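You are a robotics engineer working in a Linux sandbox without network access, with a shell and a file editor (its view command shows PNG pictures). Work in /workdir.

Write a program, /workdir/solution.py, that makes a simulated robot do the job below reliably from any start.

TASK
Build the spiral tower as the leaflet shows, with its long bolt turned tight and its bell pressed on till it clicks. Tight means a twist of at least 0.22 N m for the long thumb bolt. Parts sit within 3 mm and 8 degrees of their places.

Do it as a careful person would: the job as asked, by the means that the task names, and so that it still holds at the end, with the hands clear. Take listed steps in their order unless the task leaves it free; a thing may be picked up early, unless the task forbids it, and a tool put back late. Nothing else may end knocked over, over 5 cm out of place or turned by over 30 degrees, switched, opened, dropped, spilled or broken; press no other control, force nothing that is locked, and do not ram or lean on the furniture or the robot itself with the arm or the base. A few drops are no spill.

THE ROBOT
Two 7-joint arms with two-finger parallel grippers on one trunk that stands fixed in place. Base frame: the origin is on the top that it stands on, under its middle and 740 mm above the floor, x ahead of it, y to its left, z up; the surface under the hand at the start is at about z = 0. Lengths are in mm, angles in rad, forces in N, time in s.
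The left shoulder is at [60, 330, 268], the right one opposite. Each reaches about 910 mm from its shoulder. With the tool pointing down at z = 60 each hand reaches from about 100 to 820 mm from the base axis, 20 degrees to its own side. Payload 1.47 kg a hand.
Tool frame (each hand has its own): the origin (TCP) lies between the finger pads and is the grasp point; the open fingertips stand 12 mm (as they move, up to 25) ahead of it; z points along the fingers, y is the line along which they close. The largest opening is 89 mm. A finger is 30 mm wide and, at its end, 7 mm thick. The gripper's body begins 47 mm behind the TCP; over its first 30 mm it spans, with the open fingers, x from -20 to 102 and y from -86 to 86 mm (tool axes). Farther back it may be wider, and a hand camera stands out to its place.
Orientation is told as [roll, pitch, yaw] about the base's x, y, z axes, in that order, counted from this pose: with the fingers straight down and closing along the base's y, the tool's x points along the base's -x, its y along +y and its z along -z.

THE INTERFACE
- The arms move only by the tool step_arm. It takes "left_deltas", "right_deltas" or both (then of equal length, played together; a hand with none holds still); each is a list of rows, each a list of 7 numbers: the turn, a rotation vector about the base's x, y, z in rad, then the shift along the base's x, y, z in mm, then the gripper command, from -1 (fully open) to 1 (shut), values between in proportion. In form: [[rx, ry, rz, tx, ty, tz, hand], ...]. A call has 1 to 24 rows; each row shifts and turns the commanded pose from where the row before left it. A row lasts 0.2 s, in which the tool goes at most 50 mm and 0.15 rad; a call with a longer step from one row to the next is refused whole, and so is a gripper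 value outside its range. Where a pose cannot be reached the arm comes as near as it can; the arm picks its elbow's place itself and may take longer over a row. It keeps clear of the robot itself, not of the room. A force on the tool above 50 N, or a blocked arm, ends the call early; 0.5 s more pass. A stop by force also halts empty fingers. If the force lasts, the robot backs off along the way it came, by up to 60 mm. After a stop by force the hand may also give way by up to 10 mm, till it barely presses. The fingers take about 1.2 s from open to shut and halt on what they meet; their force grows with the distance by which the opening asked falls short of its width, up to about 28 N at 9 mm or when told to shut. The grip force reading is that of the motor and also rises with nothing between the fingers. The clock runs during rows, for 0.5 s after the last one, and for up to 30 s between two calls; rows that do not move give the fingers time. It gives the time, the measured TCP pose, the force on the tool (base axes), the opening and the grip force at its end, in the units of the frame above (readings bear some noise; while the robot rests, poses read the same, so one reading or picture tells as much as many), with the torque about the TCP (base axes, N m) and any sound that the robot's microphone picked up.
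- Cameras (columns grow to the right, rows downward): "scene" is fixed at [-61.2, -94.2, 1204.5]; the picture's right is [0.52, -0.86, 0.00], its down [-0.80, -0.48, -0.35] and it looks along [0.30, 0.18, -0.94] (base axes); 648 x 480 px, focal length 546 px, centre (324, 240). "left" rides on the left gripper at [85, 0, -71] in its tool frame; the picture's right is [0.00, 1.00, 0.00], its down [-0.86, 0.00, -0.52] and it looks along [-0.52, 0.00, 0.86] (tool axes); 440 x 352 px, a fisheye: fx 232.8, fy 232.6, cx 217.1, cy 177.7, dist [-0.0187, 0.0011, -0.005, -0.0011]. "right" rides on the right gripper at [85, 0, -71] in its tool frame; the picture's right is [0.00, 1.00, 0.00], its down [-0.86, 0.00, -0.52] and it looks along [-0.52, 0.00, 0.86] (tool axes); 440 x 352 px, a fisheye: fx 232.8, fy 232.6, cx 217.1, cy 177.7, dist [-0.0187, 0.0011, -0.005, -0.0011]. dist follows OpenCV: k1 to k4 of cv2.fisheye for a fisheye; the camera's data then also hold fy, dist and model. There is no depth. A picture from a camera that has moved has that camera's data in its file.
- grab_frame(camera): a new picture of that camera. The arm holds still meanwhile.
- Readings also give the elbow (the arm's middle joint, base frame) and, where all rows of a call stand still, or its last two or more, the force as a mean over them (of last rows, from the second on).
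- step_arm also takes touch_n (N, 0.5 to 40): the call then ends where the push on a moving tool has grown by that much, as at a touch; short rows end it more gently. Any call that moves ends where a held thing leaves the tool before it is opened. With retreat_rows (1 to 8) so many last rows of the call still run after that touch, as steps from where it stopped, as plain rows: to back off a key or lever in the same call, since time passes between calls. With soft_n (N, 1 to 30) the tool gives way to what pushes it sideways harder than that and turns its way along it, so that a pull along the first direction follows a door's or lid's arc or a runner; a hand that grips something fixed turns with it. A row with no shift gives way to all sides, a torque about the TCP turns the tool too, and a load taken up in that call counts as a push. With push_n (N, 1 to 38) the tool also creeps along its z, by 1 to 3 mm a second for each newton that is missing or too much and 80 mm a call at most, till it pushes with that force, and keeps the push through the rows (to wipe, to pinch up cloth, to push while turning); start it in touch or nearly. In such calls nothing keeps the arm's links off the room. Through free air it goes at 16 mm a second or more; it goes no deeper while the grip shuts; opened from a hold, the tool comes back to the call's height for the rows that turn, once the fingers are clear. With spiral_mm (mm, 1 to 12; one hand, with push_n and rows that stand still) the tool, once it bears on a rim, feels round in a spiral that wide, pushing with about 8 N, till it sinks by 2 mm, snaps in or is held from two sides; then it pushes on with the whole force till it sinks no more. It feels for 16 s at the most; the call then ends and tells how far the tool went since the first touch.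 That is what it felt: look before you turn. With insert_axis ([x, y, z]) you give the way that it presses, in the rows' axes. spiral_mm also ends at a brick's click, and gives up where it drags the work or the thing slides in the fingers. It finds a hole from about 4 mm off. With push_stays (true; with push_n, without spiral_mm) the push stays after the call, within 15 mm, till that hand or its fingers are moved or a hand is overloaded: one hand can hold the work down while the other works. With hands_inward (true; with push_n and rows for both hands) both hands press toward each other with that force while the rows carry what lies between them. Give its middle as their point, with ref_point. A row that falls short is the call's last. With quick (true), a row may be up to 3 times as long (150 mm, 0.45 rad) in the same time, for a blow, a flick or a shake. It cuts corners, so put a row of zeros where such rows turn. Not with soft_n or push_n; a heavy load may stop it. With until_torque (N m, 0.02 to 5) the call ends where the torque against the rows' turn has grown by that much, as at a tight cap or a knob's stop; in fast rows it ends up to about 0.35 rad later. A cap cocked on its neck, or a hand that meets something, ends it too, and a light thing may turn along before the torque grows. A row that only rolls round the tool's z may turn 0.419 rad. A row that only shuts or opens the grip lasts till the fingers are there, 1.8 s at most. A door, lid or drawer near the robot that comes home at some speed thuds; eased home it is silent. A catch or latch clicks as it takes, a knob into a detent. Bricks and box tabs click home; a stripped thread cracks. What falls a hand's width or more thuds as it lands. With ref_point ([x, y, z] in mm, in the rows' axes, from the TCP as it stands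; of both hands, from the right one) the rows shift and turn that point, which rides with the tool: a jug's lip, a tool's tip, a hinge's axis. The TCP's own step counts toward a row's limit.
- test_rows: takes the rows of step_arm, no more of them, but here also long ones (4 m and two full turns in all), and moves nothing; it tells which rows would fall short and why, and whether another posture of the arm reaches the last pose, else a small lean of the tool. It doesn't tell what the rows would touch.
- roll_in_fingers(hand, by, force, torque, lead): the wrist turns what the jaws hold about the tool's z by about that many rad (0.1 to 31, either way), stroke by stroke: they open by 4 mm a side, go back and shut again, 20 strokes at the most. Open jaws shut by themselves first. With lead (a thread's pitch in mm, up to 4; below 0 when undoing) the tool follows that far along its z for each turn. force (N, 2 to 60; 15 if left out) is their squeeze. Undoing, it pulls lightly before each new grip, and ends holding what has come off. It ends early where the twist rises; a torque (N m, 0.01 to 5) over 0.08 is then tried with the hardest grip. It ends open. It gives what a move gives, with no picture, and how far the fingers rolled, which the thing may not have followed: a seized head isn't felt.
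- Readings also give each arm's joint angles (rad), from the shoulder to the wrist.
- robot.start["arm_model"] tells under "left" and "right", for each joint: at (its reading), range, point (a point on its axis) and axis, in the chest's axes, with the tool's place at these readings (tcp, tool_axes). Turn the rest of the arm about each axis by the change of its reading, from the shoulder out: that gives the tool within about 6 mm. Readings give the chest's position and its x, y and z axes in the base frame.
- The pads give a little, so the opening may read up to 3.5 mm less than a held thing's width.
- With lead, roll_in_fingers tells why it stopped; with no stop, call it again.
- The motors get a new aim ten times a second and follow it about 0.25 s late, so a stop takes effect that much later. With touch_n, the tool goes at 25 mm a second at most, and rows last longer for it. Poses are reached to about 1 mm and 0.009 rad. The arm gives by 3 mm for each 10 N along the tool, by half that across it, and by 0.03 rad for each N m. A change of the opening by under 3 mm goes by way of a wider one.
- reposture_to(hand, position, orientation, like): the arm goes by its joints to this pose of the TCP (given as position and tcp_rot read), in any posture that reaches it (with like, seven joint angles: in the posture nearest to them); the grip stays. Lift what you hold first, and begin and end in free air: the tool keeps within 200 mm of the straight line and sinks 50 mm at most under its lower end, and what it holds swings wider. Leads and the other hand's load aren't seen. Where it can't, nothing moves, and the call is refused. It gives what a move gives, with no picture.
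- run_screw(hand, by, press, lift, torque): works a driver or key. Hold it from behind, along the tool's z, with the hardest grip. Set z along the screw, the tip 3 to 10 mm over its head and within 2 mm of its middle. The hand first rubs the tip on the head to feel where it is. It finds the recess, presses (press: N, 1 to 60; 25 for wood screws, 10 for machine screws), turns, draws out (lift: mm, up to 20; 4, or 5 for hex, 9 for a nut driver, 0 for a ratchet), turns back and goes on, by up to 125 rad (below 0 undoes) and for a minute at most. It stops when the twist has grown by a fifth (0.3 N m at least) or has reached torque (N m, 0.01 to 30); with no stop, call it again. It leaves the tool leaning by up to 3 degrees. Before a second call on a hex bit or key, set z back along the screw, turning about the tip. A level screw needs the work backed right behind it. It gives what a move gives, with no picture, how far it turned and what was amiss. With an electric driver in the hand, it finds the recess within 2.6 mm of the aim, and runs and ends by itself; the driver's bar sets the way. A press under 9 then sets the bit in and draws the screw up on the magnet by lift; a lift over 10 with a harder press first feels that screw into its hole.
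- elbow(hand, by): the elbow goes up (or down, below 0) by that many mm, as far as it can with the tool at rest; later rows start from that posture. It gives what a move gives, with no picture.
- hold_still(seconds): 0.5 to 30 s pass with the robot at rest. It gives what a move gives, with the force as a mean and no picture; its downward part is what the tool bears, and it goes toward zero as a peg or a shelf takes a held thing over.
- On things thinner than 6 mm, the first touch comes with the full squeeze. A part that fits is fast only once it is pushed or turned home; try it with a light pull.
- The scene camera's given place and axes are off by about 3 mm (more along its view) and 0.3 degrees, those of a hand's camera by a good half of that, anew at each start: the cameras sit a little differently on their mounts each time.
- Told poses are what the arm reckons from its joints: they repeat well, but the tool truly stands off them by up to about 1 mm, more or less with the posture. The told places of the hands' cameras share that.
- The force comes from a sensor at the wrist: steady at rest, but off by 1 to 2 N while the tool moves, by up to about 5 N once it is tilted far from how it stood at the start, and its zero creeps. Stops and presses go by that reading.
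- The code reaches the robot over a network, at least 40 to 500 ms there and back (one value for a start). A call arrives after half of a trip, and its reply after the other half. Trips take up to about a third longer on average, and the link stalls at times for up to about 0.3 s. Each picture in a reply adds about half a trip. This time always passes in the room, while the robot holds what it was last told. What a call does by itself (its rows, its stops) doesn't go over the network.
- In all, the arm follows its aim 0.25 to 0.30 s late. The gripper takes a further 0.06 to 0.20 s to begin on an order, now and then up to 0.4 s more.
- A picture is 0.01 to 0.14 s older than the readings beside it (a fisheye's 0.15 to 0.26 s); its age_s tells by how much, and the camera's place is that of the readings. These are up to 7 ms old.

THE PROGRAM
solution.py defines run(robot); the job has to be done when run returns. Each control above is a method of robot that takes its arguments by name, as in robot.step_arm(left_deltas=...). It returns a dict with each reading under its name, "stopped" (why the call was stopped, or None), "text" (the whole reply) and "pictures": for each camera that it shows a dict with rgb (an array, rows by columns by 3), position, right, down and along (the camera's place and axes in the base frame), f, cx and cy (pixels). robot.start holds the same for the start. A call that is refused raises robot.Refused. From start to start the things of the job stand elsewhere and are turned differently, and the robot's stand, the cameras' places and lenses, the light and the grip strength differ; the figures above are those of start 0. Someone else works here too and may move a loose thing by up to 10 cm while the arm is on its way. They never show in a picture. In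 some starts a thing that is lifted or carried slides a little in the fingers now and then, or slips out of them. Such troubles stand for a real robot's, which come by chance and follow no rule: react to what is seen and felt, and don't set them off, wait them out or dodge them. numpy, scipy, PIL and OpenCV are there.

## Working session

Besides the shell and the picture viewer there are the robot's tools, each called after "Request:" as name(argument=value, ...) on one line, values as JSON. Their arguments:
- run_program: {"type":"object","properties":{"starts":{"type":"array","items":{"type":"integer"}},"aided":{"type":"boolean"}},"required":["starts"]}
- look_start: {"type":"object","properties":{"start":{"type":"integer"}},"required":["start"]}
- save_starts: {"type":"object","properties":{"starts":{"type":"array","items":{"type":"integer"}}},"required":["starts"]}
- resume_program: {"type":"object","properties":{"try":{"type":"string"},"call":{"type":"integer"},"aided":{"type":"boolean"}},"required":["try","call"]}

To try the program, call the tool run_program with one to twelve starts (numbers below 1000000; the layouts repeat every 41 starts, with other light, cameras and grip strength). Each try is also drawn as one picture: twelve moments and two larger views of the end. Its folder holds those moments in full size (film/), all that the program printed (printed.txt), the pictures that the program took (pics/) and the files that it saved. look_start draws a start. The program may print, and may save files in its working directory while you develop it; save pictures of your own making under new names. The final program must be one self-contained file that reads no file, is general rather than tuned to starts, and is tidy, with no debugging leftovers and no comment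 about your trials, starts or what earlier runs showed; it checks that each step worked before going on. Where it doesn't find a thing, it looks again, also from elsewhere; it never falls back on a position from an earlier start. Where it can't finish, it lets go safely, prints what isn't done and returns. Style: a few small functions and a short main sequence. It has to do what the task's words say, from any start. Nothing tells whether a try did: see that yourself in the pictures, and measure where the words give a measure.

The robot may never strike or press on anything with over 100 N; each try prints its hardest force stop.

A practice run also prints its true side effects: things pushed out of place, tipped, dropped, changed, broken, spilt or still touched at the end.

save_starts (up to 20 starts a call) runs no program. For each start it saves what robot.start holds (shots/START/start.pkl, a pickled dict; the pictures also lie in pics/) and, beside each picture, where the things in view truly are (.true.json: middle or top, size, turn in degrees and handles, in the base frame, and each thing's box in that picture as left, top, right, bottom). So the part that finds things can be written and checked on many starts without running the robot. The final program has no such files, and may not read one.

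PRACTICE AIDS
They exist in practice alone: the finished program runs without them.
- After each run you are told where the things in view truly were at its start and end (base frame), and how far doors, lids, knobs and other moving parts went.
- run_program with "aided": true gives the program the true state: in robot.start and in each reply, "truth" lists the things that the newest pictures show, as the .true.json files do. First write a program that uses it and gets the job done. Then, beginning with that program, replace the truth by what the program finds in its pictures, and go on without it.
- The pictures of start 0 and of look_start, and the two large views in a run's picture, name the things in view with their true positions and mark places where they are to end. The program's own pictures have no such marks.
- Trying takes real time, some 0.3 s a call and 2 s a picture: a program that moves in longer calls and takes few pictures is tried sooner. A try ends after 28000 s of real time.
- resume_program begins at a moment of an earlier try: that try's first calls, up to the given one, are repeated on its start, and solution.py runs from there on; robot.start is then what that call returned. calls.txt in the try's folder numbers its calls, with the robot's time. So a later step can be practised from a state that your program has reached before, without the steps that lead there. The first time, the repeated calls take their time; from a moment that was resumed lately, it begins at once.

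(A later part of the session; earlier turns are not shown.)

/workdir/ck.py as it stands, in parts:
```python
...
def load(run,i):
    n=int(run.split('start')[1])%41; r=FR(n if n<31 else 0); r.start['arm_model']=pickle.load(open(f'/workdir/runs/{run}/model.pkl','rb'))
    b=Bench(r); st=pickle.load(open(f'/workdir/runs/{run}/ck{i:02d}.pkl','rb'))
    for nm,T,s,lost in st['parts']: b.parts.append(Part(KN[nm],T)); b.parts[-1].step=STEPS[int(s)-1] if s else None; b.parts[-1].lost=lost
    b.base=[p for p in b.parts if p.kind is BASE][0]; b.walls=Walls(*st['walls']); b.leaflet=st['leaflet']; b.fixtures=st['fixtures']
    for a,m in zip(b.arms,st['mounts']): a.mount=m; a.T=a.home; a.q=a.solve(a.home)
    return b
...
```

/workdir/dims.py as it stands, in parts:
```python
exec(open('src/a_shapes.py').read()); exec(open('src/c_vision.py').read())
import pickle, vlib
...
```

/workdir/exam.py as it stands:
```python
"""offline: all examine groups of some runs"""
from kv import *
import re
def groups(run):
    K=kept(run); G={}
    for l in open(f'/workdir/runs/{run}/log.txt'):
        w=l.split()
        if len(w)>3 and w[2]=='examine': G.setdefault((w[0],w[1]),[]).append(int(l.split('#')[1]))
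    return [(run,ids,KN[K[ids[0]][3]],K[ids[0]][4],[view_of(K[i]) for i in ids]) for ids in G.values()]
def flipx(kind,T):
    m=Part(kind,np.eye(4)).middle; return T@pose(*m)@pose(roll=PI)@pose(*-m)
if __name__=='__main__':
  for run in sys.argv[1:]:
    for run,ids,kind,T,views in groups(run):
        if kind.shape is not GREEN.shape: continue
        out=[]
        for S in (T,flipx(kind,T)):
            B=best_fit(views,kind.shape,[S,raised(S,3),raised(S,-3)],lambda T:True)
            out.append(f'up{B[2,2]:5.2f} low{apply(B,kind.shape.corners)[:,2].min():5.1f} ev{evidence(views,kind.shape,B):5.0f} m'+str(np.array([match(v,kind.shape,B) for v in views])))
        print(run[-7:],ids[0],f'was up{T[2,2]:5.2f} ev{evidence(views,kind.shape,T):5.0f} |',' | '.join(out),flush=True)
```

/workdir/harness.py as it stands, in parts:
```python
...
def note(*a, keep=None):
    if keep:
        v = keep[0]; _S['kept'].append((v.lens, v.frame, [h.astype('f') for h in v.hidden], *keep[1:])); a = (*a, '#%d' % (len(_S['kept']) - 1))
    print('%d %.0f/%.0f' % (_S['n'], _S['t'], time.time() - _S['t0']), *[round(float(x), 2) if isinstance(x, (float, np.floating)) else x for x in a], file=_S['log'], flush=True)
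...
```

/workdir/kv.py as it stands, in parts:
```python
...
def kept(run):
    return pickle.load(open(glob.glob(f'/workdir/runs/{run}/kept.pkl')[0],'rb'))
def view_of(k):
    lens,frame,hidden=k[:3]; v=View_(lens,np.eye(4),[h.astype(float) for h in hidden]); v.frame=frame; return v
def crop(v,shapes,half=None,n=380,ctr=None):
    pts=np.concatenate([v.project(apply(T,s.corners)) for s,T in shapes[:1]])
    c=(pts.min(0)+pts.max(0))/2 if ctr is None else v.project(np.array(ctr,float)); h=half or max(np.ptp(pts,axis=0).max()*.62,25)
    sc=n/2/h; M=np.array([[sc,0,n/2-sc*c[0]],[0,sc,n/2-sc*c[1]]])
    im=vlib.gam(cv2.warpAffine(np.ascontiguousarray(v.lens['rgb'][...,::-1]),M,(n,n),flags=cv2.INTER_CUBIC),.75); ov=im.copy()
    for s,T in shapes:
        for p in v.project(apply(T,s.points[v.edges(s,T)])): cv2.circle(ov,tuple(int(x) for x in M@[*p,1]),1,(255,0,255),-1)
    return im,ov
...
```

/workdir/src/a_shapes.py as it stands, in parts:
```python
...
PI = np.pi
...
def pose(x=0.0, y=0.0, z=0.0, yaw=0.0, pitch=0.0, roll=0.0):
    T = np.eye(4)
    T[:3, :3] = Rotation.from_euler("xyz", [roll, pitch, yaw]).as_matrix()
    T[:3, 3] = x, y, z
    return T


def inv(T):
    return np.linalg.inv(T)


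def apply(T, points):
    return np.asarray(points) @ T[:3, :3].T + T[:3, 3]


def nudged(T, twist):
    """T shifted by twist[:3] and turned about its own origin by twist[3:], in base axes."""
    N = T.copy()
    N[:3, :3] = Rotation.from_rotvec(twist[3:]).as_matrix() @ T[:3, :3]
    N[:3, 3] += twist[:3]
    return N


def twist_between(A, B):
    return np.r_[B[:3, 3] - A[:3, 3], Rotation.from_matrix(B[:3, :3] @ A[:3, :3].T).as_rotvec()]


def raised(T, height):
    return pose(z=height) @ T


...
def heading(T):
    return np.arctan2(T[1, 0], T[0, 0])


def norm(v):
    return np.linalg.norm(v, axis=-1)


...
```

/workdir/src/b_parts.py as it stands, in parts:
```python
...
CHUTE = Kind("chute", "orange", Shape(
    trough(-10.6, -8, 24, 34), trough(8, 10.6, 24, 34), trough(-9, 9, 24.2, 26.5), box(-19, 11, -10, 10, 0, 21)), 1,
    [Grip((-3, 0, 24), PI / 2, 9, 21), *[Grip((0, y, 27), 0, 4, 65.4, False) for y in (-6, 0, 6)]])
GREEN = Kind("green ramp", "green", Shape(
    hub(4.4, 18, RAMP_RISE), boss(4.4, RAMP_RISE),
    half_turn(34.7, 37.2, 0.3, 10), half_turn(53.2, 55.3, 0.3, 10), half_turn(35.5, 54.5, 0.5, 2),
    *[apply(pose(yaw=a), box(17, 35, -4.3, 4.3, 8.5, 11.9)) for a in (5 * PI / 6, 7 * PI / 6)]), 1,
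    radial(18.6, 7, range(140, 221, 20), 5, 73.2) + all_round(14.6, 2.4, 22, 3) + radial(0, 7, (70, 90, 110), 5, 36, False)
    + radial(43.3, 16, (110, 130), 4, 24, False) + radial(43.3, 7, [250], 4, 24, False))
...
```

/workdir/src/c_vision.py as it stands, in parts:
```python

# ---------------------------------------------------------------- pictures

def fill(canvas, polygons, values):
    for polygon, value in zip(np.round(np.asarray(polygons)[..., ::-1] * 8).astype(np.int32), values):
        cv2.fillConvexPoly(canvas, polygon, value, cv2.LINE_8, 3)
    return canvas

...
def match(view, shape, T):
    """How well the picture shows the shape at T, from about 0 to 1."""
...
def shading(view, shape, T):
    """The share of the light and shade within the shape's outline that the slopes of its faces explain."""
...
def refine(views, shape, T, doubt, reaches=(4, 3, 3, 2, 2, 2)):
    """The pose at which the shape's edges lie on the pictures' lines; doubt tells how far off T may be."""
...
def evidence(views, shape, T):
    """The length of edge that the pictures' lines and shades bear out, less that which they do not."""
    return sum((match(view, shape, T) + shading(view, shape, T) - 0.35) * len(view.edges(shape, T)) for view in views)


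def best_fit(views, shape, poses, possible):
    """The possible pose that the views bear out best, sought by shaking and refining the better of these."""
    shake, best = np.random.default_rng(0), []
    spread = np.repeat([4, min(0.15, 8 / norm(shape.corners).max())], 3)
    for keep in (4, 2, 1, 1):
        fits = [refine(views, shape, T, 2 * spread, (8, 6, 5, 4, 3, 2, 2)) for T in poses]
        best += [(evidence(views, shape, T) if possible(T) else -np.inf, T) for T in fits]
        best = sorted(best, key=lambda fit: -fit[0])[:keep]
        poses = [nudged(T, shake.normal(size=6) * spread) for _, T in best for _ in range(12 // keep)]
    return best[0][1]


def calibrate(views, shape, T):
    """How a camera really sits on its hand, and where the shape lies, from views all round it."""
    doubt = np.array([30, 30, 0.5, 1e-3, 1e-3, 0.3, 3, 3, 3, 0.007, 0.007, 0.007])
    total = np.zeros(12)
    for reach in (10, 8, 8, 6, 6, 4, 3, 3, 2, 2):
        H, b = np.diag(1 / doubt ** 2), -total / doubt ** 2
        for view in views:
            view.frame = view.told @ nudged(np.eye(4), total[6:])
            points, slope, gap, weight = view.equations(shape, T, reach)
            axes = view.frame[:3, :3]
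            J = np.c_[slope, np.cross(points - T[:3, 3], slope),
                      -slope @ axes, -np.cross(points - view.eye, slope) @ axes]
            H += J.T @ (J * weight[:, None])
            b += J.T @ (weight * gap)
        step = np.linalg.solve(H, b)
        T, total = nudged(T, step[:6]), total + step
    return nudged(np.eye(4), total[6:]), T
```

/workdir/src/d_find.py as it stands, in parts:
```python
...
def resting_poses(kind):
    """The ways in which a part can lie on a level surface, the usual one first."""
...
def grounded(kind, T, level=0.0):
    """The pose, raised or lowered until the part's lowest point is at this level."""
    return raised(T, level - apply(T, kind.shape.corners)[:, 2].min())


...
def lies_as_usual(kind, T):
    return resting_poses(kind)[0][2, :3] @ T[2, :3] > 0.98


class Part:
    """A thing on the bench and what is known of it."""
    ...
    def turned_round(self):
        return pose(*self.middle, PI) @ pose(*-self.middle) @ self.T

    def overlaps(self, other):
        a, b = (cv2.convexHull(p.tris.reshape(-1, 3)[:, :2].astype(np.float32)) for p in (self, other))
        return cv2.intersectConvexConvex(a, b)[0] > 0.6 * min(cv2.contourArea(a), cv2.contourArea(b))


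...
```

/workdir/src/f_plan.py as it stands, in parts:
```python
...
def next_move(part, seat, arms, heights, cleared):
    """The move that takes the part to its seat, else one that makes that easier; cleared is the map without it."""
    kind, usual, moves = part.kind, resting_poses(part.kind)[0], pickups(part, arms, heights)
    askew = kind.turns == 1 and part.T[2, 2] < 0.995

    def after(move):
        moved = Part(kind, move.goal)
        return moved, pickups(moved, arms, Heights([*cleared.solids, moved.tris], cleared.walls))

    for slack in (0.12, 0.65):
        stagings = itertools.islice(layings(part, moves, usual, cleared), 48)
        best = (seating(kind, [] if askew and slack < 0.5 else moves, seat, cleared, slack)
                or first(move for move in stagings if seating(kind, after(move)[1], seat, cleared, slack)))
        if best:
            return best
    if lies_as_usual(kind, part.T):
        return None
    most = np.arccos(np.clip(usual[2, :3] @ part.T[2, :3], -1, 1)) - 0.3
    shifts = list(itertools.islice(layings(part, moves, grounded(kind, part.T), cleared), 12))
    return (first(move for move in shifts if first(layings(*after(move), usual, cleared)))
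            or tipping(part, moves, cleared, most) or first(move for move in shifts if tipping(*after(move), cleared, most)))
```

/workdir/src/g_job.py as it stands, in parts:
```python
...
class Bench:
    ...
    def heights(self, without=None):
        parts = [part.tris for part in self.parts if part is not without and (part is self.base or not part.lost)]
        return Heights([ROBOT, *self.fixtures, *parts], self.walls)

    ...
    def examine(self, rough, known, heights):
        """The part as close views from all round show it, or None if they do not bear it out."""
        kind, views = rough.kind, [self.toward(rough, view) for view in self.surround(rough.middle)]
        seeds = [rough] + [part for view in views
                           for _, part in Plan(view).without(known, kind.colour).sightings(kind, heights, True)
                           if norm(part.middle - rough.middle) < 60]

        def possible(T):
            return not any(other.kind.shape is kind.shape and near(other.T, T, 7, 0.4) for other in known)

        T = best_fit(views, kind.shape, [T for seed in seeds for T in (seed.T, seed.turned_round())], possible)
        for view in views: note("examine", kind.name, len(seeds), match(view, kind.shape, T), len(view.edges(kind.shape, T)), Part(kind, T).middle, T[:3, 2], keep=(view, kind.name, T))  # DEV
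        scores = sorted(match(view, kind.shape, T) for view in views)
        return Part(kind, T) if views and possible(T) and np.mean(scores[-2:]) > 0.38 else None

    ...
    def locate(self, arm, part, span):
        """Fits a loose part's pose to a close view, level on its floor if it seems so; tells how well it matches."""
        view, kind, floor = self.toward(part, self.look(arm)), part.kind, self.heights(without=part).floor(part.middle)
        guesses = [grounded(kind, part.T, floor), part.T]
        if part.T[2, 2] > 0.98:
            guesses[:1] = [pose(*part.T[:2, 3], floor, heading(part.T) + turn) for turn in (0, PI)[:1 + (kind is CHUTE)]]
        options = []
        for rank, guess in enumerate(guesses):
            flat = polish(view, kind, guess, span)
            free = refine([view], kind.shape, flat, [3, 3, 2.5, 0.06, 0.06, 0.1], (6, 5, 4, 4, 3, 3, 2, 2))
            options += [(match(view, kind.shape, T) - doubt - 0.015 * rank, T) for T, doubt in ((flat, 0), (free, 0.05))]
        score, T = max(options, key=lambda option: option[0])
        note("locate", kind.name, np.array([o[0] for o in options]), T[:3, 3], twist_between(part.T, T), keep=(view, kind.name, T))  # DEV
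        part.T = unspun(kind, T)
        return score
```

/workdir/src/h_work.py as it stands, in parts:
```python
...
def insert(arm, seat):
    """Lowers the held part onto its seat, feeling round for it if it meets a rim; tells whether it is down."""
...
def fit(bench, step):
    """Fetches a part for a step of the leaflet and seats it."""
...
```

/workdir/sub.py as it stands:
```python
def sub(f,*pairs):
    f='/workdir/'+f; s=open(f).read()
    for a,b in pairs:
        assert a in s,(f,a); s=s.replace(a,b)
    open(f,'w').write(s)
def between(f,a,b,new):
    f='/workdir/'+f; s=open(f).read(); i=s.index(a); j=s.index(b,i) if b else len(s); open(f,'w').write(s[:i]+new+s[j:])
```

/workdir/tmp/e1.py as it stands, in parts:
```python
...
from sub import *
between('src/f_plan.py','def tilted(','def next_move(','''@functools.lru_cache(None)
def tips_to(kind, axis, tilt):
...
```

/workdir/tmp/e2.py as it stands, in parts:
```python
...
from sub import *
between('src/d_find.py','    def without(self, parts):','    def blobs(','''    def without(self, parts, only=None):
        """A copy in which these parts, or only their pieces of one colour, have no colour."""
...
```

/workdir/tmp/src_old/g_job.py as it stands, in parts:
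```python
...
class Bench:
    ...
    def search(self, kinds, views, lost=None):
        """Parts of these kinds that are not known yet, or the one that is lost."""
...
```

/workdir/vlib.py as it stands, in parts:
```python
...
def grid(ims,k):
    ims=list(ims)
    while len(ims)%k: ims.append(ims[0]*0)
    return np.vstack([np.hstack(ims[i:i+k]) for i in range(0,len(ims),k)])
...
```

```bash
cd /workdir; python - <<'E'
from sub import *
sub('src/f_plan.py',("grounded(kind, part.T), cleared), 12))","grounded(kind, part.T), cleared), 0, 120, 7))"))
sub('src/c_vision.py',("for keep in (4, 2, 1, 1):","for keep in (4, 4, 2, 1, 1):"))
E
cat > tmp/t7.py <<'E'
import sys; sys.path.insert(0,'/workdir')
from exam import *
out=[]
for run in sys.argv[1:]:
    G=groups(run); G=G[:6] if '019' in run else G
    for run,ids,kind,T,views in G:
        t0=time.time(); S=[T,flipx(kind,T)]; S+=[Part(kind,s).turned_round() for s in S]
        B=best_fit(views,kind.shape,S,lambda T:True)
        print(run[-7:],ids[0],kind.name[:9],f'was{T[2,2]:5.2f} now{B[2,2]:5.2f} low{apply(B,kind.shape.corners)[:,2].min():5.1f} m',np.array([match(v,kind.shape,B) for v in views]),'s',np.array([shading(v,kind.shape,B) for v in views]),f'{time.time()-t0:.0f}s',flush=True)
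        out.append((run,ids,kind.name,B))
pickle.dump(out,open(f'/workdir/tmp/t7_{sys.argv[1]}.pkl','wb'))
E
export OMP_NUM_THREADS=1; (timeout 570 python tmp/t7.py 020_start2 020_start4 020_start6 019_start7 > tmp/a.txt 2>&1 &); timeout 570 python tmp/t7.py 020_start9 020_start10 020_start11 > tmp/b.txt 2>&1; sleep 5; cat tmp/a.txt tmp/b.txt
```

```text
_start2 2 foot drum was 1.00 now-0.84 low 26.6 m [0.07 0.16 0.06] s [0.61 0.17 0.49] 10s
_start2 5 foot drum was 1.00 now 1.00 low 21.7 m [0.64 0.51 0.63] s [0.42 0.17 0.73] 12s
_start2 15 catch cup was-1.00 now 1.00 low 21.3 m [0.84 0.83 0.84] s [0.46 0.25 0.58] 12s
_start2 21 catch cup was-1.00 now-1.00 low -0.3 m [0.87 0.83] s [0.84 0.73] 9s
_start2 23 catch cup was-1.00 now-1.00 low -1.1 m [0.86] s [0.96] 4s
_start2 29 catch cup was 1.00 now 1.00 low -0.1 m [0.81 0.82 0.81] s [0.73 0.35 0.88] 12s
_start2 66 green ram was-1.00 now-1.00 low -0.1 m [0.6  0.63 0.68] s [0.13 0.13 0.02] 14s
_start2 71 green ram was-0.99 now-0.99 low  0.9 m [0.59 0.65 0.67] s [0.19 0.07 0.03] 15s
_start2 76 green ram was-0.99 now-0.99 low -1.5 m [0.3] s [0.56] 5s
_start2 77 green ram was-0.99 now 0.94 low -5.7 m [0.58 0.66] s [0.07 0.36] 10s
_start2 84 green ram was-0.99 now-1.00 low -0.5 m [0.72 0.76 0.71] s [0.49 0.21 0.8 ] 16s
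_start2 90 green ram was 1.00 now 1.00 low  0.6 m [0.69 0.7  0.7 ] s [0.16 0.26 0.73] 17s
_start2 115 funnel br was 1.00 now 1.00 low  4.0 m [0.74 0.76 0.72] s [0.77 0.74 0.85] 10s
_start2 131 thumb bol was 0.07 now 0.07 low  4.1 m [0.68 0.66 0.64] s [0.07 0.39 0.72] 8s
_start2 153 funnel was-1.00 now-1.00 low  1.8 m [0.78 0.86 0.75] s [0.54 0.66 0.73] 8s
_start2 160 funnel was-1.00 now-1.00 low  0.9 m [0.8  0.74 0.79] s [0.56 0.65 0.58] 8s
_start2 164 funnel was-1.00 now-1.00 low  0.6 m [0.8  0.74 0.77] s [0.56 0.66 0.61] 9s
_start2 168 funnel was-1.00 now-1.00 low  0.8 m [0.81 0.76 0.78] s [0.56 0.69 0.62] 9s
_start2 171 funnel was-1.00 now-1.00 low  1.0 m [0.79 0.74 0.77] s [0.57 0.68 0.62] 9s
_start2 178 funnel was-0.72 now-0.39 low 52.8 m [-0.03 -0.01] s [0.87 0.73] 4s
_start2 180 funnel was 1.00 now-0.99 low 45.3 m [0.01 0.01] s [0.6  0.73] 4s
_start2 182 funnel was 0.51 now 0.57 low  4.4 m [0.48 0.48 0.65] s [0.24 0.46 0.52] 22s
_start2 195 bell was 1.00 now 1.00 low  1.9 m [0.43 0.61 0.61] s [0.58 0.6  0.58] 20s
_start4 1 foot drum was 1.00 now 1.00 low -0.1 m [0.64 0.67 0.68] s [0.3  0.57 0.59] 6s
_start4 19 chute was 1.00 now-0.98 low 34.9 m [0.19 0.17 0.05] s [0.33 0.43 0.25] 10s
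_start4 22 chute was-0.04 now-0.04 low -0.4 m [0.65 0.52 0.6 ] s [0.21 0.74 0.89] 13s
_start4 25 chute was-0.02 now-0.02 low -0.3 m [0.65 0.51 0.57] s [0.22 0.75 0.91] 10s
_start4 28 chute was-0.03 now 0.02 low  0.1 m [0.66 0.44 0.59] s [0.28 0.73 0.9 ] 10s
_start4 31 chute was-0.03 now-0.04 low -0.3 m [0.65 0.51 0.58] s [0.16 0.74 0.9 ] 11s
_start4 34 chute was-0.02 now 0.10 low -4.5 m [0.55 0.55 0.48] s [0.22 0.69 0.84] 12s
_start4 37 chute was-0.02 now-0.02 low -0.2 m [0.65 0.51 0.6 ] s [0.16 0.74 0.92] 12s
_start4 40 chute was-0.01 now-0.01 low  0.0 m [0.64 0.5  0.57] s [0.16 0.75 0.91] 11s
_start4 46 chute was-0.03 now 0.06 low -3.0 m [0.66 0.61 0.5 ] s [0.2  0.79 0.86] 10s
_start4 52 chute was-0.01 now 0.07 low -0.3 m [0.51 0.65 0.58] s [0.84 0.16 0.83] 10s
_start4 64 green ram was-1.00 now 1.00 low  3.6 m [0.7  0.67 0.74] s [0.38 0.19 0.72] 18s
_start4 69 green ram was-1.00 now 1.00 low  2.9 m [0.7  0.65 0.72] s [0.37 0.15 0.72] 23s
_start4 76 green ram was-0.98 now-0.97 low -0.1 m [0.57 0.53 0.65] s [0.18 0.05 0.1 ] 19s
_start4 82 green ram was-1.00 now-1.00 low  0.5 m [0.75 0.74 0.7 ] s [0.24 0.33 0.75] 25s
_start4 88 green ram was 1.00 now 0.99 low  1.3 m [0.66 0.62 0.67] s [0.25 0.1  0.33] 24s
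_start4 99 green ram was 1.00 now-0.97 low 28.7 m [0.2  0.3  0.28] s [0.4  0.12 0.26] 21s
_start4 102 green ram was-0.95 now-0.86 low 18.3 m [0.44 0.45 0.49] s [0.18 0.06 0.03] 21s
_start6 2 foot drum was-0.99 now-0.99 low  0.3 m [0.78 0.79 0.77] s [0.5  0.26 0.75] 9s
_start9 25 white ram was 0.99 now 0.99 low  4.4 m [0.73 0.71 0.69] s [0.54 0.35 0.67] 19s
_start9 40 white ram was 1.00 now 1.00 low  4.0 m [0.72 0.71 0.68] s [0.51 0.32 0.69] 21s
_start9 50 green ram was 0.97 now 0.92 low -2.2 m [0.54 0.61 0.66] s [0.38 0.06 0.28] 35s
_start9 61 white ram was 1.00 now 1.00 low  4.3 m [0.74 0.72 0.66] s [0.58 0.61 0.7 ] 13s
_start9 77 funnel br was 0.96 now 0.86 low 91.8 m [0.09 0.42 0.22] s [0.   0.11 0.83] 18s
_start9 80 funnel br was 0.97 now 0.97 low129.6 m [0.68 0.65 0.65] s [0.49 0.48 0.79] 22s
_start9 91 brass col was 1.00 now-1.00 low  3.5 m [0.67 0.62 0.75] s [0.45 0.81 0.86] 6s
_start9 98 brass col was 1.00 now-1.00 low  3.3 m [0.68 0.69 0.74] s [0.43 0.78 0.84] 5s
_start9 101 brass col was-1.00 now 1.00 low  3.2 m [0.67 0.67 0.74] s [0.49 0.81 0.84] 7s
_start9 105 brass col was-1.00 now 1.00 low  3.8 m [0.64 0.67 0.78] s [0.53 0.78 0.86] 5s
_start9 108 brass col was 1.00 now-1.00 low  3.6 m [0.66 0.66 0.74] s [0.38 0.8  0.85] 6s
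_start9 111 brass col was 1.00 now 1.00 low  2.9 m [0.68 0.67 0.75] s [0.5  0.81 0.88] 5s
_start9 116 brass col was 1.00 now-1.00 low  3.4 m [0.67 0.67 0.75] s [0.45 0.81 0.9 ] 6s
_start9 121 brass col was-1.00 now-1.00 low  3.5 m [0.68 0.63 0.74] s [0.46 0.8  0.88] 5s
_start9 125 brass col was 1.00 now-1.00 low  3.1 m [0.69 0.65 0.74] s [0.48 0.79 0.87] 6s
start10 2 foot drum was 1.00 now 1.00 low -0.1 m [0.64 0.65 0.61] s [0.5  0.45 0.8 ] 8s
start10 20 chute was 0.12 now 0.19 low  0.9 m [0.61 0.64 0.57] s [0.72 0.22 0.82] 11s
start10 27 chute was-0.04 now-0.05 low -0.2 m [0.54 0.64 0.64] s [0.85 0.24 0.2 ] 11s
start10 33 chute was-0.04 now-0.05 low  0.2 m [0.56 0.64 0.65] s [0.83 0.23 0.19] 13s
start10 46 green ram was 1.00 now 1.00 low  4.3 m [0.71 0.71 0.7 ] s [0.17 0.39 0.65] 31s
start10 61 green ram was-1.00 now 1.00 low  0.8 m [0.59 0.62 0.63] s [0.37 0.18 0.46] 17s
start10 67 green ram was-0.99 now-0.99 low  3.8 m [0.71 0.72 0.69] s [0.43 0.37 0.68] 14s
start10 73 green ram was-0.99 now-0.99 low  4.1 m [0.71 0.72 0.72] s [0.45 0.3  0.78] 21s
start10 79 green ram was 1.00 now 1.00 low  4.2 m [0.69 0.71 0.69] s [0.15 0.43 0.47] 18s
start10 84 green ram was-1.00 now 1.00 low  4.1 m [0.68 0.69 0.68] s [0.17 0.38 0.62] 27s
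start10 89 green ram was-1.00 now 1.00 low  4.2 m [0.7  0.7  0.69] s [0.17 0.34 0.59] 22s
start11 2 foot drum was 1.00 now 1.00 low  3.9 m [0.7  0.59 0.7 ] s [0.56 0.57 0.85] 10s
start11 12 catch cup was 0.92 now 0.70 low-21.5 m [0.2  0.04 0.2 ] s [0.61 0.17 0.27] 8s
start11 15 catch cup was-1.00 now 0.99 low 17.7 m [0.85 0.84 0.87] s [0.42 0.27 0.68] 11s
start11 22 catch cup was-1.00 now-1.00 low -2.6 m [0.89 0.85 0.86] s [0.88 0.84 0.97] 7s
start11 29 catch cup was 1.00 now 1.00 low -2.7 m [0.81 0.8  0.84] s [0.67 0.49 0.77] 11s
start11 44 green ram was-0.95 now-0.94 low -7.8 m [0.42 0.32 0.42] s [0.47 0.45 0.14] 24s
start11 50 green ram was-0.99 now-0.99 low -1.8 m [0.72 0.7  0.7 ] s [0.4  0.34 0.64] 20s
start11 57 green ram was 1.00 now 1.00 low -1.8 m [0.69 0.67 0.71] s [0.12 0.44 0.42] 19s
start11 77 white ram was-1.00 now 1.00 low  1.1 m [0.6  0.66 0.68] s [0.26 0.3  0.58] 16s
start11 82 white ram was-1.00 now 1.00 low  2.7 m [0.61 0.69 0.66] s [0.26 0.28 0.69] 19s
```

```bash
cd /workdir; cat >> exam.py <<'E'
def step_of(run,i):
    s=0
    for l in open(f'/workdir/runs/{run}/log.txt'):
        if '=== step' in l: s=int(l.split()[4])
        if l.strip().endswith(f'#{i}'): return s
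def real(run,ids,kind,T,views):
    """the real examine on kept views"""
    import ck
    b=ck.load(run,step_of(run,ids[0])); b.surround=lambda p:views; b.toward=lambda p,v:v
    me=min((p for p in b.parts if p.kind is kind and not p.step),key=lambda p:(not p.lost,norm(p.middle-b.base.middle))); me.lost=True
    for v in views: v.hidden=[h for h in v.hidden]
    return b.examine(Part(kind,T),[p for p in b.parts if not p.lost],b.heights())
E
cat > tmp/t7.py <<'E'
import sys; sys.path.insert(0,'/workdir')
from exam import *
out=[]
for a in sys.argv[1:]:
    run,sel=a.split(':'); run='020_start'+run if len(run)<3 else run
    for run,ids,kind,T,views in groups(run):
        if str(ids[0]) not in sel.split(','): continue
        t0=time.time(); p=real(run,ids,kind,T,views)
        if p is None: print(run[-7:],ids[0],'None'); continue
        B=p.T
        print(run[-7:],ids[0],kind.name[:9],f'was{T[2,2]:5.2f} now{B[2,2]:5.2f} low{apply(B,kind.shape.corners)[:,2].min():5.1f} m',np.array([match(v,kind.shape,B) for v in views]),'s',np.array([shading(v,kind.shape,B) for v in views]),f'{time.time()-t0:.0f}s',flush=True)
E
export OMP_NUM_THREADS=1; (timeout 570 python tmp/t7.py 2:66,71,77,84 4:76,88,102,82  > tmp/a.txt 2>&1 &); timeout 570 python tmp/t7.py 9:50 10:61,67 11:44,77 019_start7:$(python -c "
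from exam import *
print(','.join(str(g[1][0]) for g in groups('019_start7')[:4]))" 2>/dev/null | tail -1) > tmp/b.txt 2>&1; sleep 20; cat tmp/a.txt tmp/b.txt
```

```text
_start2 66 green ram was-1.00 now-1.00 low -0.1 m [0.6  0.63 0.68] s [0.13 0.13 0.02] 37s
_start2 71 green ram was-0.99 now-0.99 low  0.9 m [0.59 0.65 0.67] s [0.19 0.07 0.03] 30s
_start2 77 green ram was-0.99 now 0.97 low -4.4 m [0.6  0.68] s [0.08 0.31] 14s
_start2 84 green ram was-0.99 now-1.00 low -0.5 m [0.72 0.75 0.71] s [0.49 0.21 0.81] 20s
_start4 76 green ram was-0.98 now-0.97 low -0.1 m [0.57 0.53 0.65] s [0.18 0.05 0.1 ] 20s
_start4 82 green ram was-1.00 now-1.00 low  0.5 m [0.75 0.74 0.7 ] s [0.24 0.33 0.75] 21s
_start4 88 green ram was 1.00 now 0.99 low  1.3 m [0.66 0.62 0.67] s [0.25 0.1  0.33] 23s
_start4 102 green ram was-0.95 now-0.90 low 16.2 m [0.37 0.31 0.45] s [0.27 0.15 0.18] 12s
_start6 21 foot drum was-1.00 now-1.00 low  4.4 m [0.81 0.8  0.77] s [0.27 0.12 0.81] 18s
_start9 50 green ram was 0.97 now 0.92 low -1.6 m [0.59 0.63 0.64] s [0.31 0.07 0.33] 64s
start10 61 green ram was-1.00 now 1.00 low  3.6 m [0.65 0.67 0.67] s [0.43 0.1  0.58] 20s
start10 67 green ram was-0.99 now-0.99 low  3.8 m [0.7  0.72 0.69] s [0.44 0.37 0.68] 15s
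start11 44 green ram was-0.95 now-0.88 low-14.4 m [0.59 0.5  0.51] s [0.39 0.09 0.15] 25s
start11 77 white ram was-1.00 now 1.00 low  2.7 m [0.7  0.6  0.68] s [0.44 0.2  0.66] 20s
_start7 22 white ram was 1.00 now 1.00 low  4.1 m [0.7  0.71 0.66] s [0.37 0.48 0.72] 23s
_start7 42 green ram was-1.00 now 1.00 low  3.9 m [0.7  0.67 0.7 ] s [0.34 0.06 0.4 ] 21s
_start7 48 green ram was-1.00 now 1.00 low -0.6 m [0.68 0.68 0.7 ] s [0.33 0.06 0.39] 19s
_start7 54 green ram was-1.00 now 1.00 low -0.3 m [0.67 0.68 0.69] s [0.33 0.06 0.43] 19s
```

```bash
cd /workdir; export OMP_NUM_THREADS=1; python - <<'E'
from kv import *
ims=[]
for run,ids in (('020_start2',(66,67,68,77)),('020_start4',(76,77,78,102)),('020_start9',(50,51,52)),('020_start11',(44,))):
    K=kept(run)
    for i in ids: ims.append(crop(view_of(K[i]),[(GREEN.shape,K[i][4])],n=330)[0])
cv2.imwrite('tmp/k.png',vlib.grid(ims,4))
E
```

```text
(no output)
```

View /workdir/tmp/k.png

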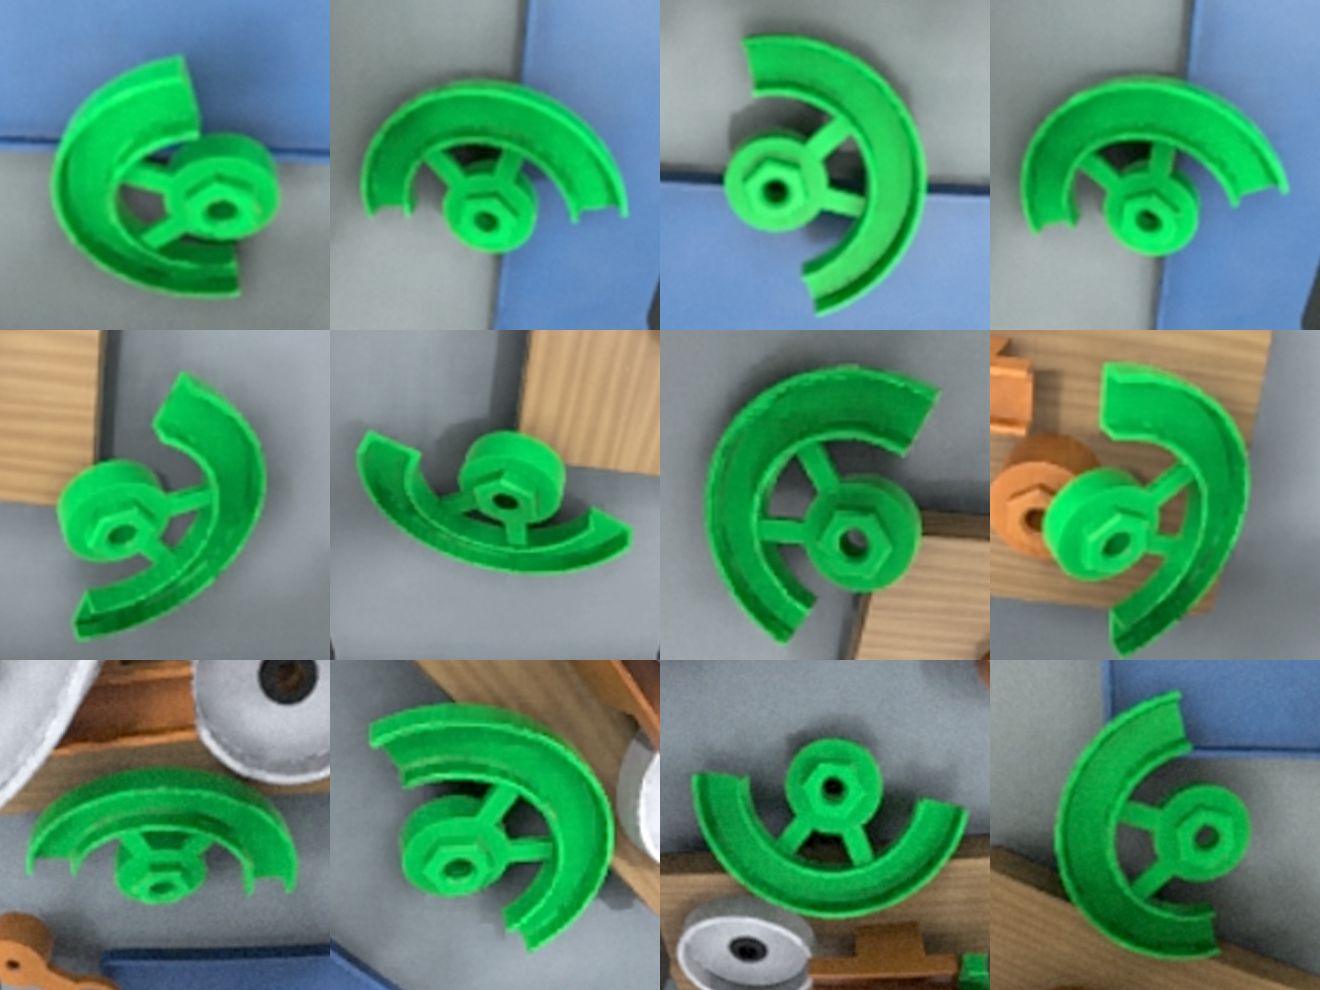

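```bash
cd /workdir; cat > tmp/t8.py <<'E'
import sys; sys.path.insert(0,'/workdir')
from exam import *
ims=[]
for a in sys.argv[2:]:
    run,sel=a.split(':'); run='020_start'+run if len(run)<3 else run
    for run,ids,kind,T,views in groups(run):
        if str(ids[0]) not in sel.split(','): continue
        t0=time.time(); S=T if T[2,2]>0 else flipx(kind,T); sh=kind.shape; tr=[]
        B=S
        for rep in range(3):
            B=best_fit(views,sh,[B,nudged(B,np.random.default_rng(rep).normal(size=6)*np.repeat([3,.1],3))],lambda T:T[2,2]>0); tr.append(round(evidence(views,sh,B)))
        print(run[-7:],ids[0],f'was{T[2,2]:5.2f} ev{evidence(views,sh,T):.0f} now{B[2,2]:5.2f}',tr,f'low{apply(B,sh.corners)[:,2].min():5.1f} m',np.array([match(v,sh,B) for v in views]),'s',np.array([shading(v,sh,B) for v in views]),twist_between(S,B),f'{time.time()-t0:.0f}s',flush=True)
        ims+=[crop(v,[(sh,B)],n=300)[1] for v in views[:2]]
cv2.imwrite(f'/workdir/tmp/k{sys.argv[1]}.png',vlib.grid(ims,4))
E
export OMP_NUM_THREADS=1; (timeout 570 python tmp/t8.py a 2:66,77 4:76,102  > tmp/a.txt 2>&1 &); timeout 570 python tmp/t8.py b 9:50 11:44 4:88 019_start7:42 > tmp/b.txt 2>&1; sleep 10; cat tmp/a.txt tmp/b.txt; python -c "
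import cv2,numpy as np; cv2.imwrite('tmp/k.png',np.vstack([cv2.imread('tmp/ka.png'),cv2.imread('tmp/kb.png')]))"
```

```text
_start2 66 was-1.00 ev1057 now 0.98 [1360, 1638, 1724] low  0.6 m [0.69 0.69 0.72] s [0.34 0.12 0.42] [ 0.15  0.13  6.57  0.15 -0.02 -0.01] 24s
_start2 77 was-0.99 ev674 now 0.97 [1064, 1107, 1105] low  0.9 m [0.68 0.71] s [0.12 0.44] [-0.34 -0.37  6.83  0.14 -0.05 -0.04] 17s
_start4 76 was-0.98 ev864 now 0.90 [942, 1296, 1303] low -0.8 m [0.68 0.71 0.7 ] s [0.08 0.18 0.13] [0.18 1.07 9.85 0.14 0.19 0.01] 29s
_start4 102 was-0.95 ev194 now 0.96 [347, 420, 408] low 15.7 m [0.15 0.09 0.3 ] s [0.36 0.54 0.33] [-16.74   9.93  -8.16  -0.11   0.01   0.27] 29s
_start9 50 was 0.97 ev883 now 0.95 [1292, 1646, 1609] low  1.0 m [0.64 0.72 0.7 ] s [0.45 0.13 0.26] [-1.83 -1.72  4.65  0.05  0.09  0.08] 57s
start11 44 was-0.95 ev870 now 0.96 [1060, 1600, 1675] low -0.5 m [0.67 0.63 0.71] s [0.3  0.1  0.58] [ 0.04  0.36 -1.15  0.06  0.04  0.26] 33s
_start4 88 was 1.00 ev945 now 0.98 [1374, 1587, 1581] low -0.2 m [0.7  0.68 0.71] s [0.34 0.11 0.32] [-3.26  0.74  1.19  0.05  0.15 -0.01] 32s
_start7 42 was-1.00 ev1175 now 1.00 [1630, 1604, 1605] low  3.9 m [0.7  0.67 0.7 ] s [0.36 0.05 0.38] [-1.16  0.19 -0.34  0.02  0.07 -0.02] 30s
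```

View /workdir/tmp/k.png

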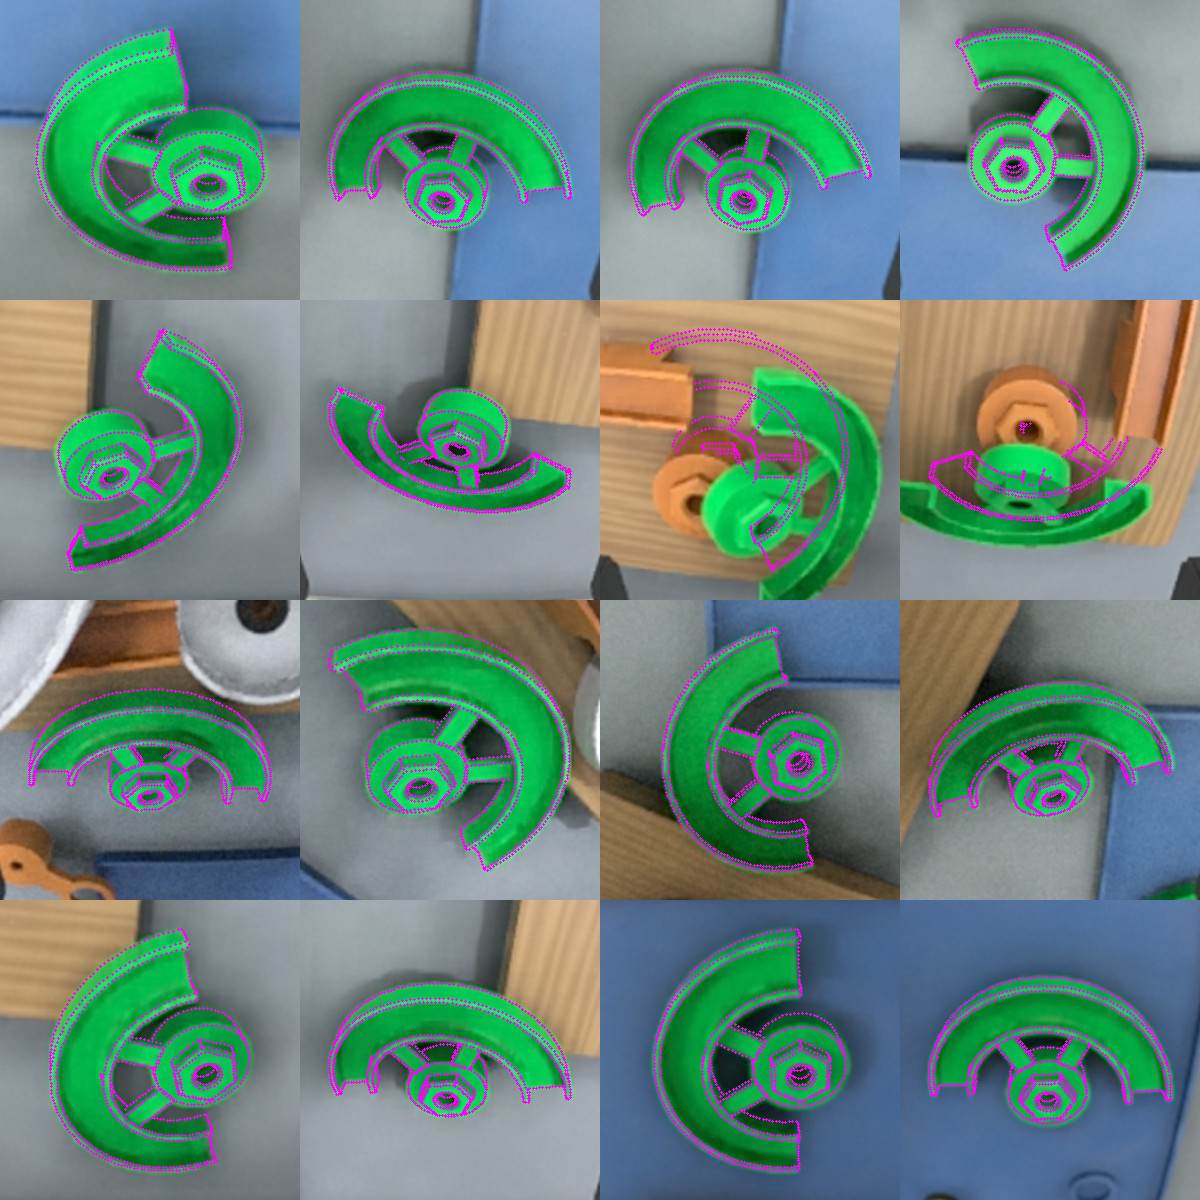

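```bash
cd /workdir; cat > tmp/e1.py <<'E'
import sys; sys.path.insert(0,'/workdir')
from sub import *
between('src/c_vision.py','def best_fit(','def calibrate(','''def best_fit(views, shape, poses, possible):
    """(evidence, pose) of the best possible fit, sought from these poses by refining and shaking while that helps."""
    shake, best, idle = np.random.default_rng(0), (-1e9, poses[0]), 0
    spread = np.repeat([3.5, min(0.15, 7 / norm(shape.corners - shape.centre).max())], 3)
    while idle < (4 if best[0] > 0 else 2):
        fits = [refine(views, shape, T, 3 * spread, (8, 6, 5, 4, 3, 2, 2)) for T in poses]
        scored = [(evidence(views, shape, T), T) for T in fits if possible(T)]
        before, best = best[0], max([best] + scored, key=lambda fit: fit[0])
        idle = 0 if best[0] > before + 0.02 * abs(before) + 3 else idle + 1
        poses = [nudged(best[1] @ pose(*shape.centre), shake.normal(size=6) * spread * scale) @ pose(*-shape.centre)
                 for scale in (0.6, 1, 1, 2) * 3]
    return best


''')
sub('src/d_find.py',('''    def overlaps(self''','''    def turned_over(self):
        middle = apply(inv(self.T), self.middle)
        return self.T @ pose(*middle, roll=PI) @ pose(*-middle)

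    def overlaps(self'''))
between('src/g_job.py','        T = best_fit(views','        for view in views: note("examine"','''        def search(poses):
            return best_fit(views, kind.shape, poses, possible)

        poses = [T for seed in seeds for T in (seed.T, seed.turned_round())]
        fits = [search([T for T in poses if round(T[2, 2]) == up]) for up in {round(T[2, 2]) for T in poses}]
        fits.append(search([Part(kind, max(fits, key=lambda fit: fit[0])[1]).turned_over()]))
        T = max(fits, key=lambda fit: fit[0] * (1 + 0.08 * lies_as_usual(kind, fit[1])))[1]
        note("fits", [(round(e), round(float(T[2, 2]), 2)) for e, T in fits])  # DEV
''')
E
python tmp/e1.py; export OMP_NUM_THREADS=1 DBG=1; (timeout 570 python tmp/t7.py 2:66,77,84 4:76,102  2>&1 | grep -v ^examine > tmp/a.txt  &); timeout 570 python tmp/t7.py 9:50 10:61 11:44,15 4:22 2>&1 | grep -v ^examine > tmp/b.txt ; sleep 30; cat tmp/a.txt tmp/b.txt
```

```text
fits [(496, -0.02), (1733, 0.98), (1208, -1.0), (1294, -0.98)]
_start2 66 green ram was-1.00 now 0.98 low  0.1 m [0.69 0.69 0.72] s [0.36 0.1  0.42] 76s
fits [(620, -0.09), (1092, 0.98), (752, -1.0), (899, -0.99)]
_start2 77 green ram was-0.99 now 0.98 low  0.7 m [0.68 0.71] s [0.09 0.45] 73s
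fits [(440, -0.21), (1113, 1.0), (2588, -1.0), (1141, 1.0)]
_start2 84 green ram was-0.99 now-1.00 low -0.5 m [0.72 0.76 0.71] s [0.5  0.2  0.81] 55s
fits [(497, -0.04), (470, 0.91), (1001, -0.97), (1285, 0.91)]
_start4 76 green ram was-0.98 now 0.91 low -0.6 m [0.67 0.69 0.69] s [0.07 0.18 0.15] 88s
fits [(1008, -0.85), (1546, 0.84)]
_start4 102 green ram was-0.95 now 0.84 low 20.4 m [0.68 0.73 0.71] s [0.1  0.3  0.26] 57s
fits [(492, -0.03), (1598, 0.95), (893, -1.0), (1141, -0.95)]
_start9 50 green ram was 0.97 now 0.95 low -0.2 m [0.62 0.69 0.63] s [0.46 0.12 0.36] 160s
fits [(303, -0.17), (1849, 1.0), (1276, -0.98), (1301, -0.99)]
start10 61 green ram was-1.00 now 1.00 low  3.6 m [0.65 0.67 0.67] s [0.43 0.1  0.58] 79s
fits [(549, -0.97), (924, 0.96)]
start11 15 catch cup was-1.00 now 0.96 low  6.7 m [0.62 0.78 0.69] s [0.49 0.2  0.67] 20s
fits [(219, -0.19), (1611, 0.97), (1502, -0.89), (1272, -0.96)]
start11 44 green ram was-0.95 now 0.97 low  0.1 m [0.68 0.61 0.68] s [0.33 0.1  0.52] 161s
fits [(938, 0.02), (187, 0.83), (643, -0.91), (189, 0.07)]
_start4 22 chute was-0.04 now 0.02 low -0.5 m [0.65 0.44 0.58] s [0.32 0.73 0.91] 56s
```

```bash
cd /workdir; cat > tmp/e1.py <<'E'
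import sys; sys.path.insert(0,'/workdir')
from sub import *
between('src/c_vision.py','def best_fit(','def calibrate(','''def best_fit(views, shape, poses, possible, rival):
    """The better of a rival (evidence, pose) and the fit found from these poses by refining and shaking them."""
    best, idle = (-1e9, poses[0]), 0
    spread = np.repeat([3.5, min(0.15, 7 / norm(shape.corners - shape.centre).max())], 3)
    while idle < (4 if best[0] > 0.6 * rival[0] else 1):
        fits = [refine(views, shape, T, 3 * spread, (8, 6, 5, 4, 3, 2, 2)) for T in poses]
        scored = [(evidence(views, shape, T), T) for T in fits if possible(T)]
        before, best = best[0], max([best] + scored, key=lambda fit: fit[0])
        idle = 0 if best[0] > before + 0.02 * abs(before) + 3 else idle + 1
        poses = [nudged(best[1] @ pose(*shape.centre), SHAKE.normal(size=6) * spread * scale) @ pose(*-shape.centre)
                 for scale in (0.6, 1, 1, 2) * 3]
    return max(rival, best, key=lambda fit: fit[0])


''')
sub('src/c_vision.py',('''- pictures

''','''- pictures

SHAKE = np.random.default_rng(0)


'''))
between('src/g_job.py','        def search(poses)','        for view in views: note("examine"','''        poses, fit = [T for seed in seeds for T in (seed.T, seed.turned_round())], (0, rough.T)
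        for up in sorted({round(T[2, 2]) for T in poses}, reverse=True):
            fit = best_fit(views, kind.shape, [T for T in poses if round(T[2, 2]) == up], possible, fit)
        fit = best_fit(views, kind.shape, [Part(kind, fit[1]).turned_over()], possible, fit)
        T = best_fit(views, kind.shape, [raised(fit[1], z) for z in (-8, -4, 0, 4, 8)], possible, fit)[1]
''')
between('src/g_job.py','        guesses = [grounded','        options = []','''        guesses = [part.T]
        if part.T[2, 2] > 0.995:
            guesses[:0] = [pose(*part.T[:2, 3], floor, heading(part.T) + turn) for turn in (0, PI)[:1 + (kind is CHUTE)]]
        elif any(rest[2, :3] @ part.T[2, :3] > 0.995 for rest in resting_poses(kind)):
            guesses[:0] = [grounded(kind, part.T, floor)]
''')
E
python tmp/e1.py; export OMP_NUM_THREADS=1; (timeout 570 python tmp/t7.py 2:66,15,131,182,195 4:76,102 > tmp/a.txt 2>&1 &); timeout 570 python tmp/t7.py 9:50,80 11:44,15 10:20 6:2 > tmp/b.txt 2>&1; cat tmp/a.txt tmp/b.txt
python - <<'E'
import re,glob
for f in sorted(glob.glob('/workdir/runs/019_start[01358]/log.txt')):
    for l in open(f):
        if ' locate ' in l:
            a=[[float(x) for x in g.split()] for g in re.findall(r'\[([^\]]*)\]',l)]
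            if 'bolt' not in l and max(abs(a[2][3]),abs(a[2][4]))>.02: print(f[-15:-8],l.strip()[:170])
E
```

```text
_start2 15 catch cup was-1.00 now 1.00 low 21.8 m [0.84 0.83 0.84] s [0.47 0.24 0.58] 31s
_start2 66 green ram was-1.00 now 0.98 low -0.1 m [0.69 0.69 0.72] s [0.35 0.12 0.42] 72s
_start2 131 thumb bol was 0.07 now 0.07 low  3.9 m [0.68 0.66 0.64] s [0.07 0.41 0.72] 14s
_start2 182 funnel was 0.51 now 0.54 low -3.2 m [0.66 0.6  0.49] s [0.39 0.42 0.65] 73s
_start2 195 bell was 1.00 now-0.79 low-12.8 m [0.51 0.63 0.52] s [0.6  0.29 0.33] 133s
_start4 76 green ram was-0.98 now 0.90 low -2.4 m [0.66 0.71 0.68] s [0.09 0.2  0.22] 87s
_start9 50 green ram was 0.97 now 0.95 low  0.8 m [0.64 0.72 0.7 ] s [0.45 0.14 0.3 ] 184s
_start9 80 funnel br was 0.97 now 0.97 low129.4 m [0.68 0.65 0.65] s [0.51 0.49 0.79] 51s
start11 15 catch cup was-1.00 now 0.99 low 17.4 m [0.85 0.86 0.86] s [0.46 0.27 0.71] 41s
start11 44 green ram was-0.95 now 0.96 low -1.2 m [0.68 0.65 0.7 ] s [0.34 0.09 0.53] 119s
start10 20 chute was 0.12 now 0.19 low  0.7 m [0.61 0.64 0.59] s [0.74 0.2  0.83] 38s
_start6 2 foot drum was-0.99 now-0.99 low  0.3 m [0.78 0.79 0.77] s [0.5  0.26 0.75] 41s
_start0 282 399/576 locate white ramp [0.69 0.69 0.67 0.67] [176.36 438.     1.86] [ 1.88  1.57  1.86  0.06 -0.04  0.01] #43
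_start1 415 589/821 locate brass collar [0.61 0.62 0.6  0.61] [ 489.41 -317.76   -3.55] [ 1.41  2.09 -3.55 -0.01 -0.04 -0.01] #66
_start3 299 476/659 locate white ramp [0.62 0.64 0.61 0.63] [141.11 208.34   3.3 ] [ 2.17  1.94  3.3   0.07 -0.09 -0.03] #46
_start3 356 560/767 locate green ramp [0.58 0.62 0.57 0.62] [ 283.74 -683.37    1.13] [-0.72  0.35  1.13  0.03  0.04 -0.02] #55
_start5 317 516/642 locate white ramp [0.54 0.57 0.52 0.56] [220.02 290.07   2.41] [ 1.96  0.57  2.4  -0.03 -0.05  0.03] #49
```

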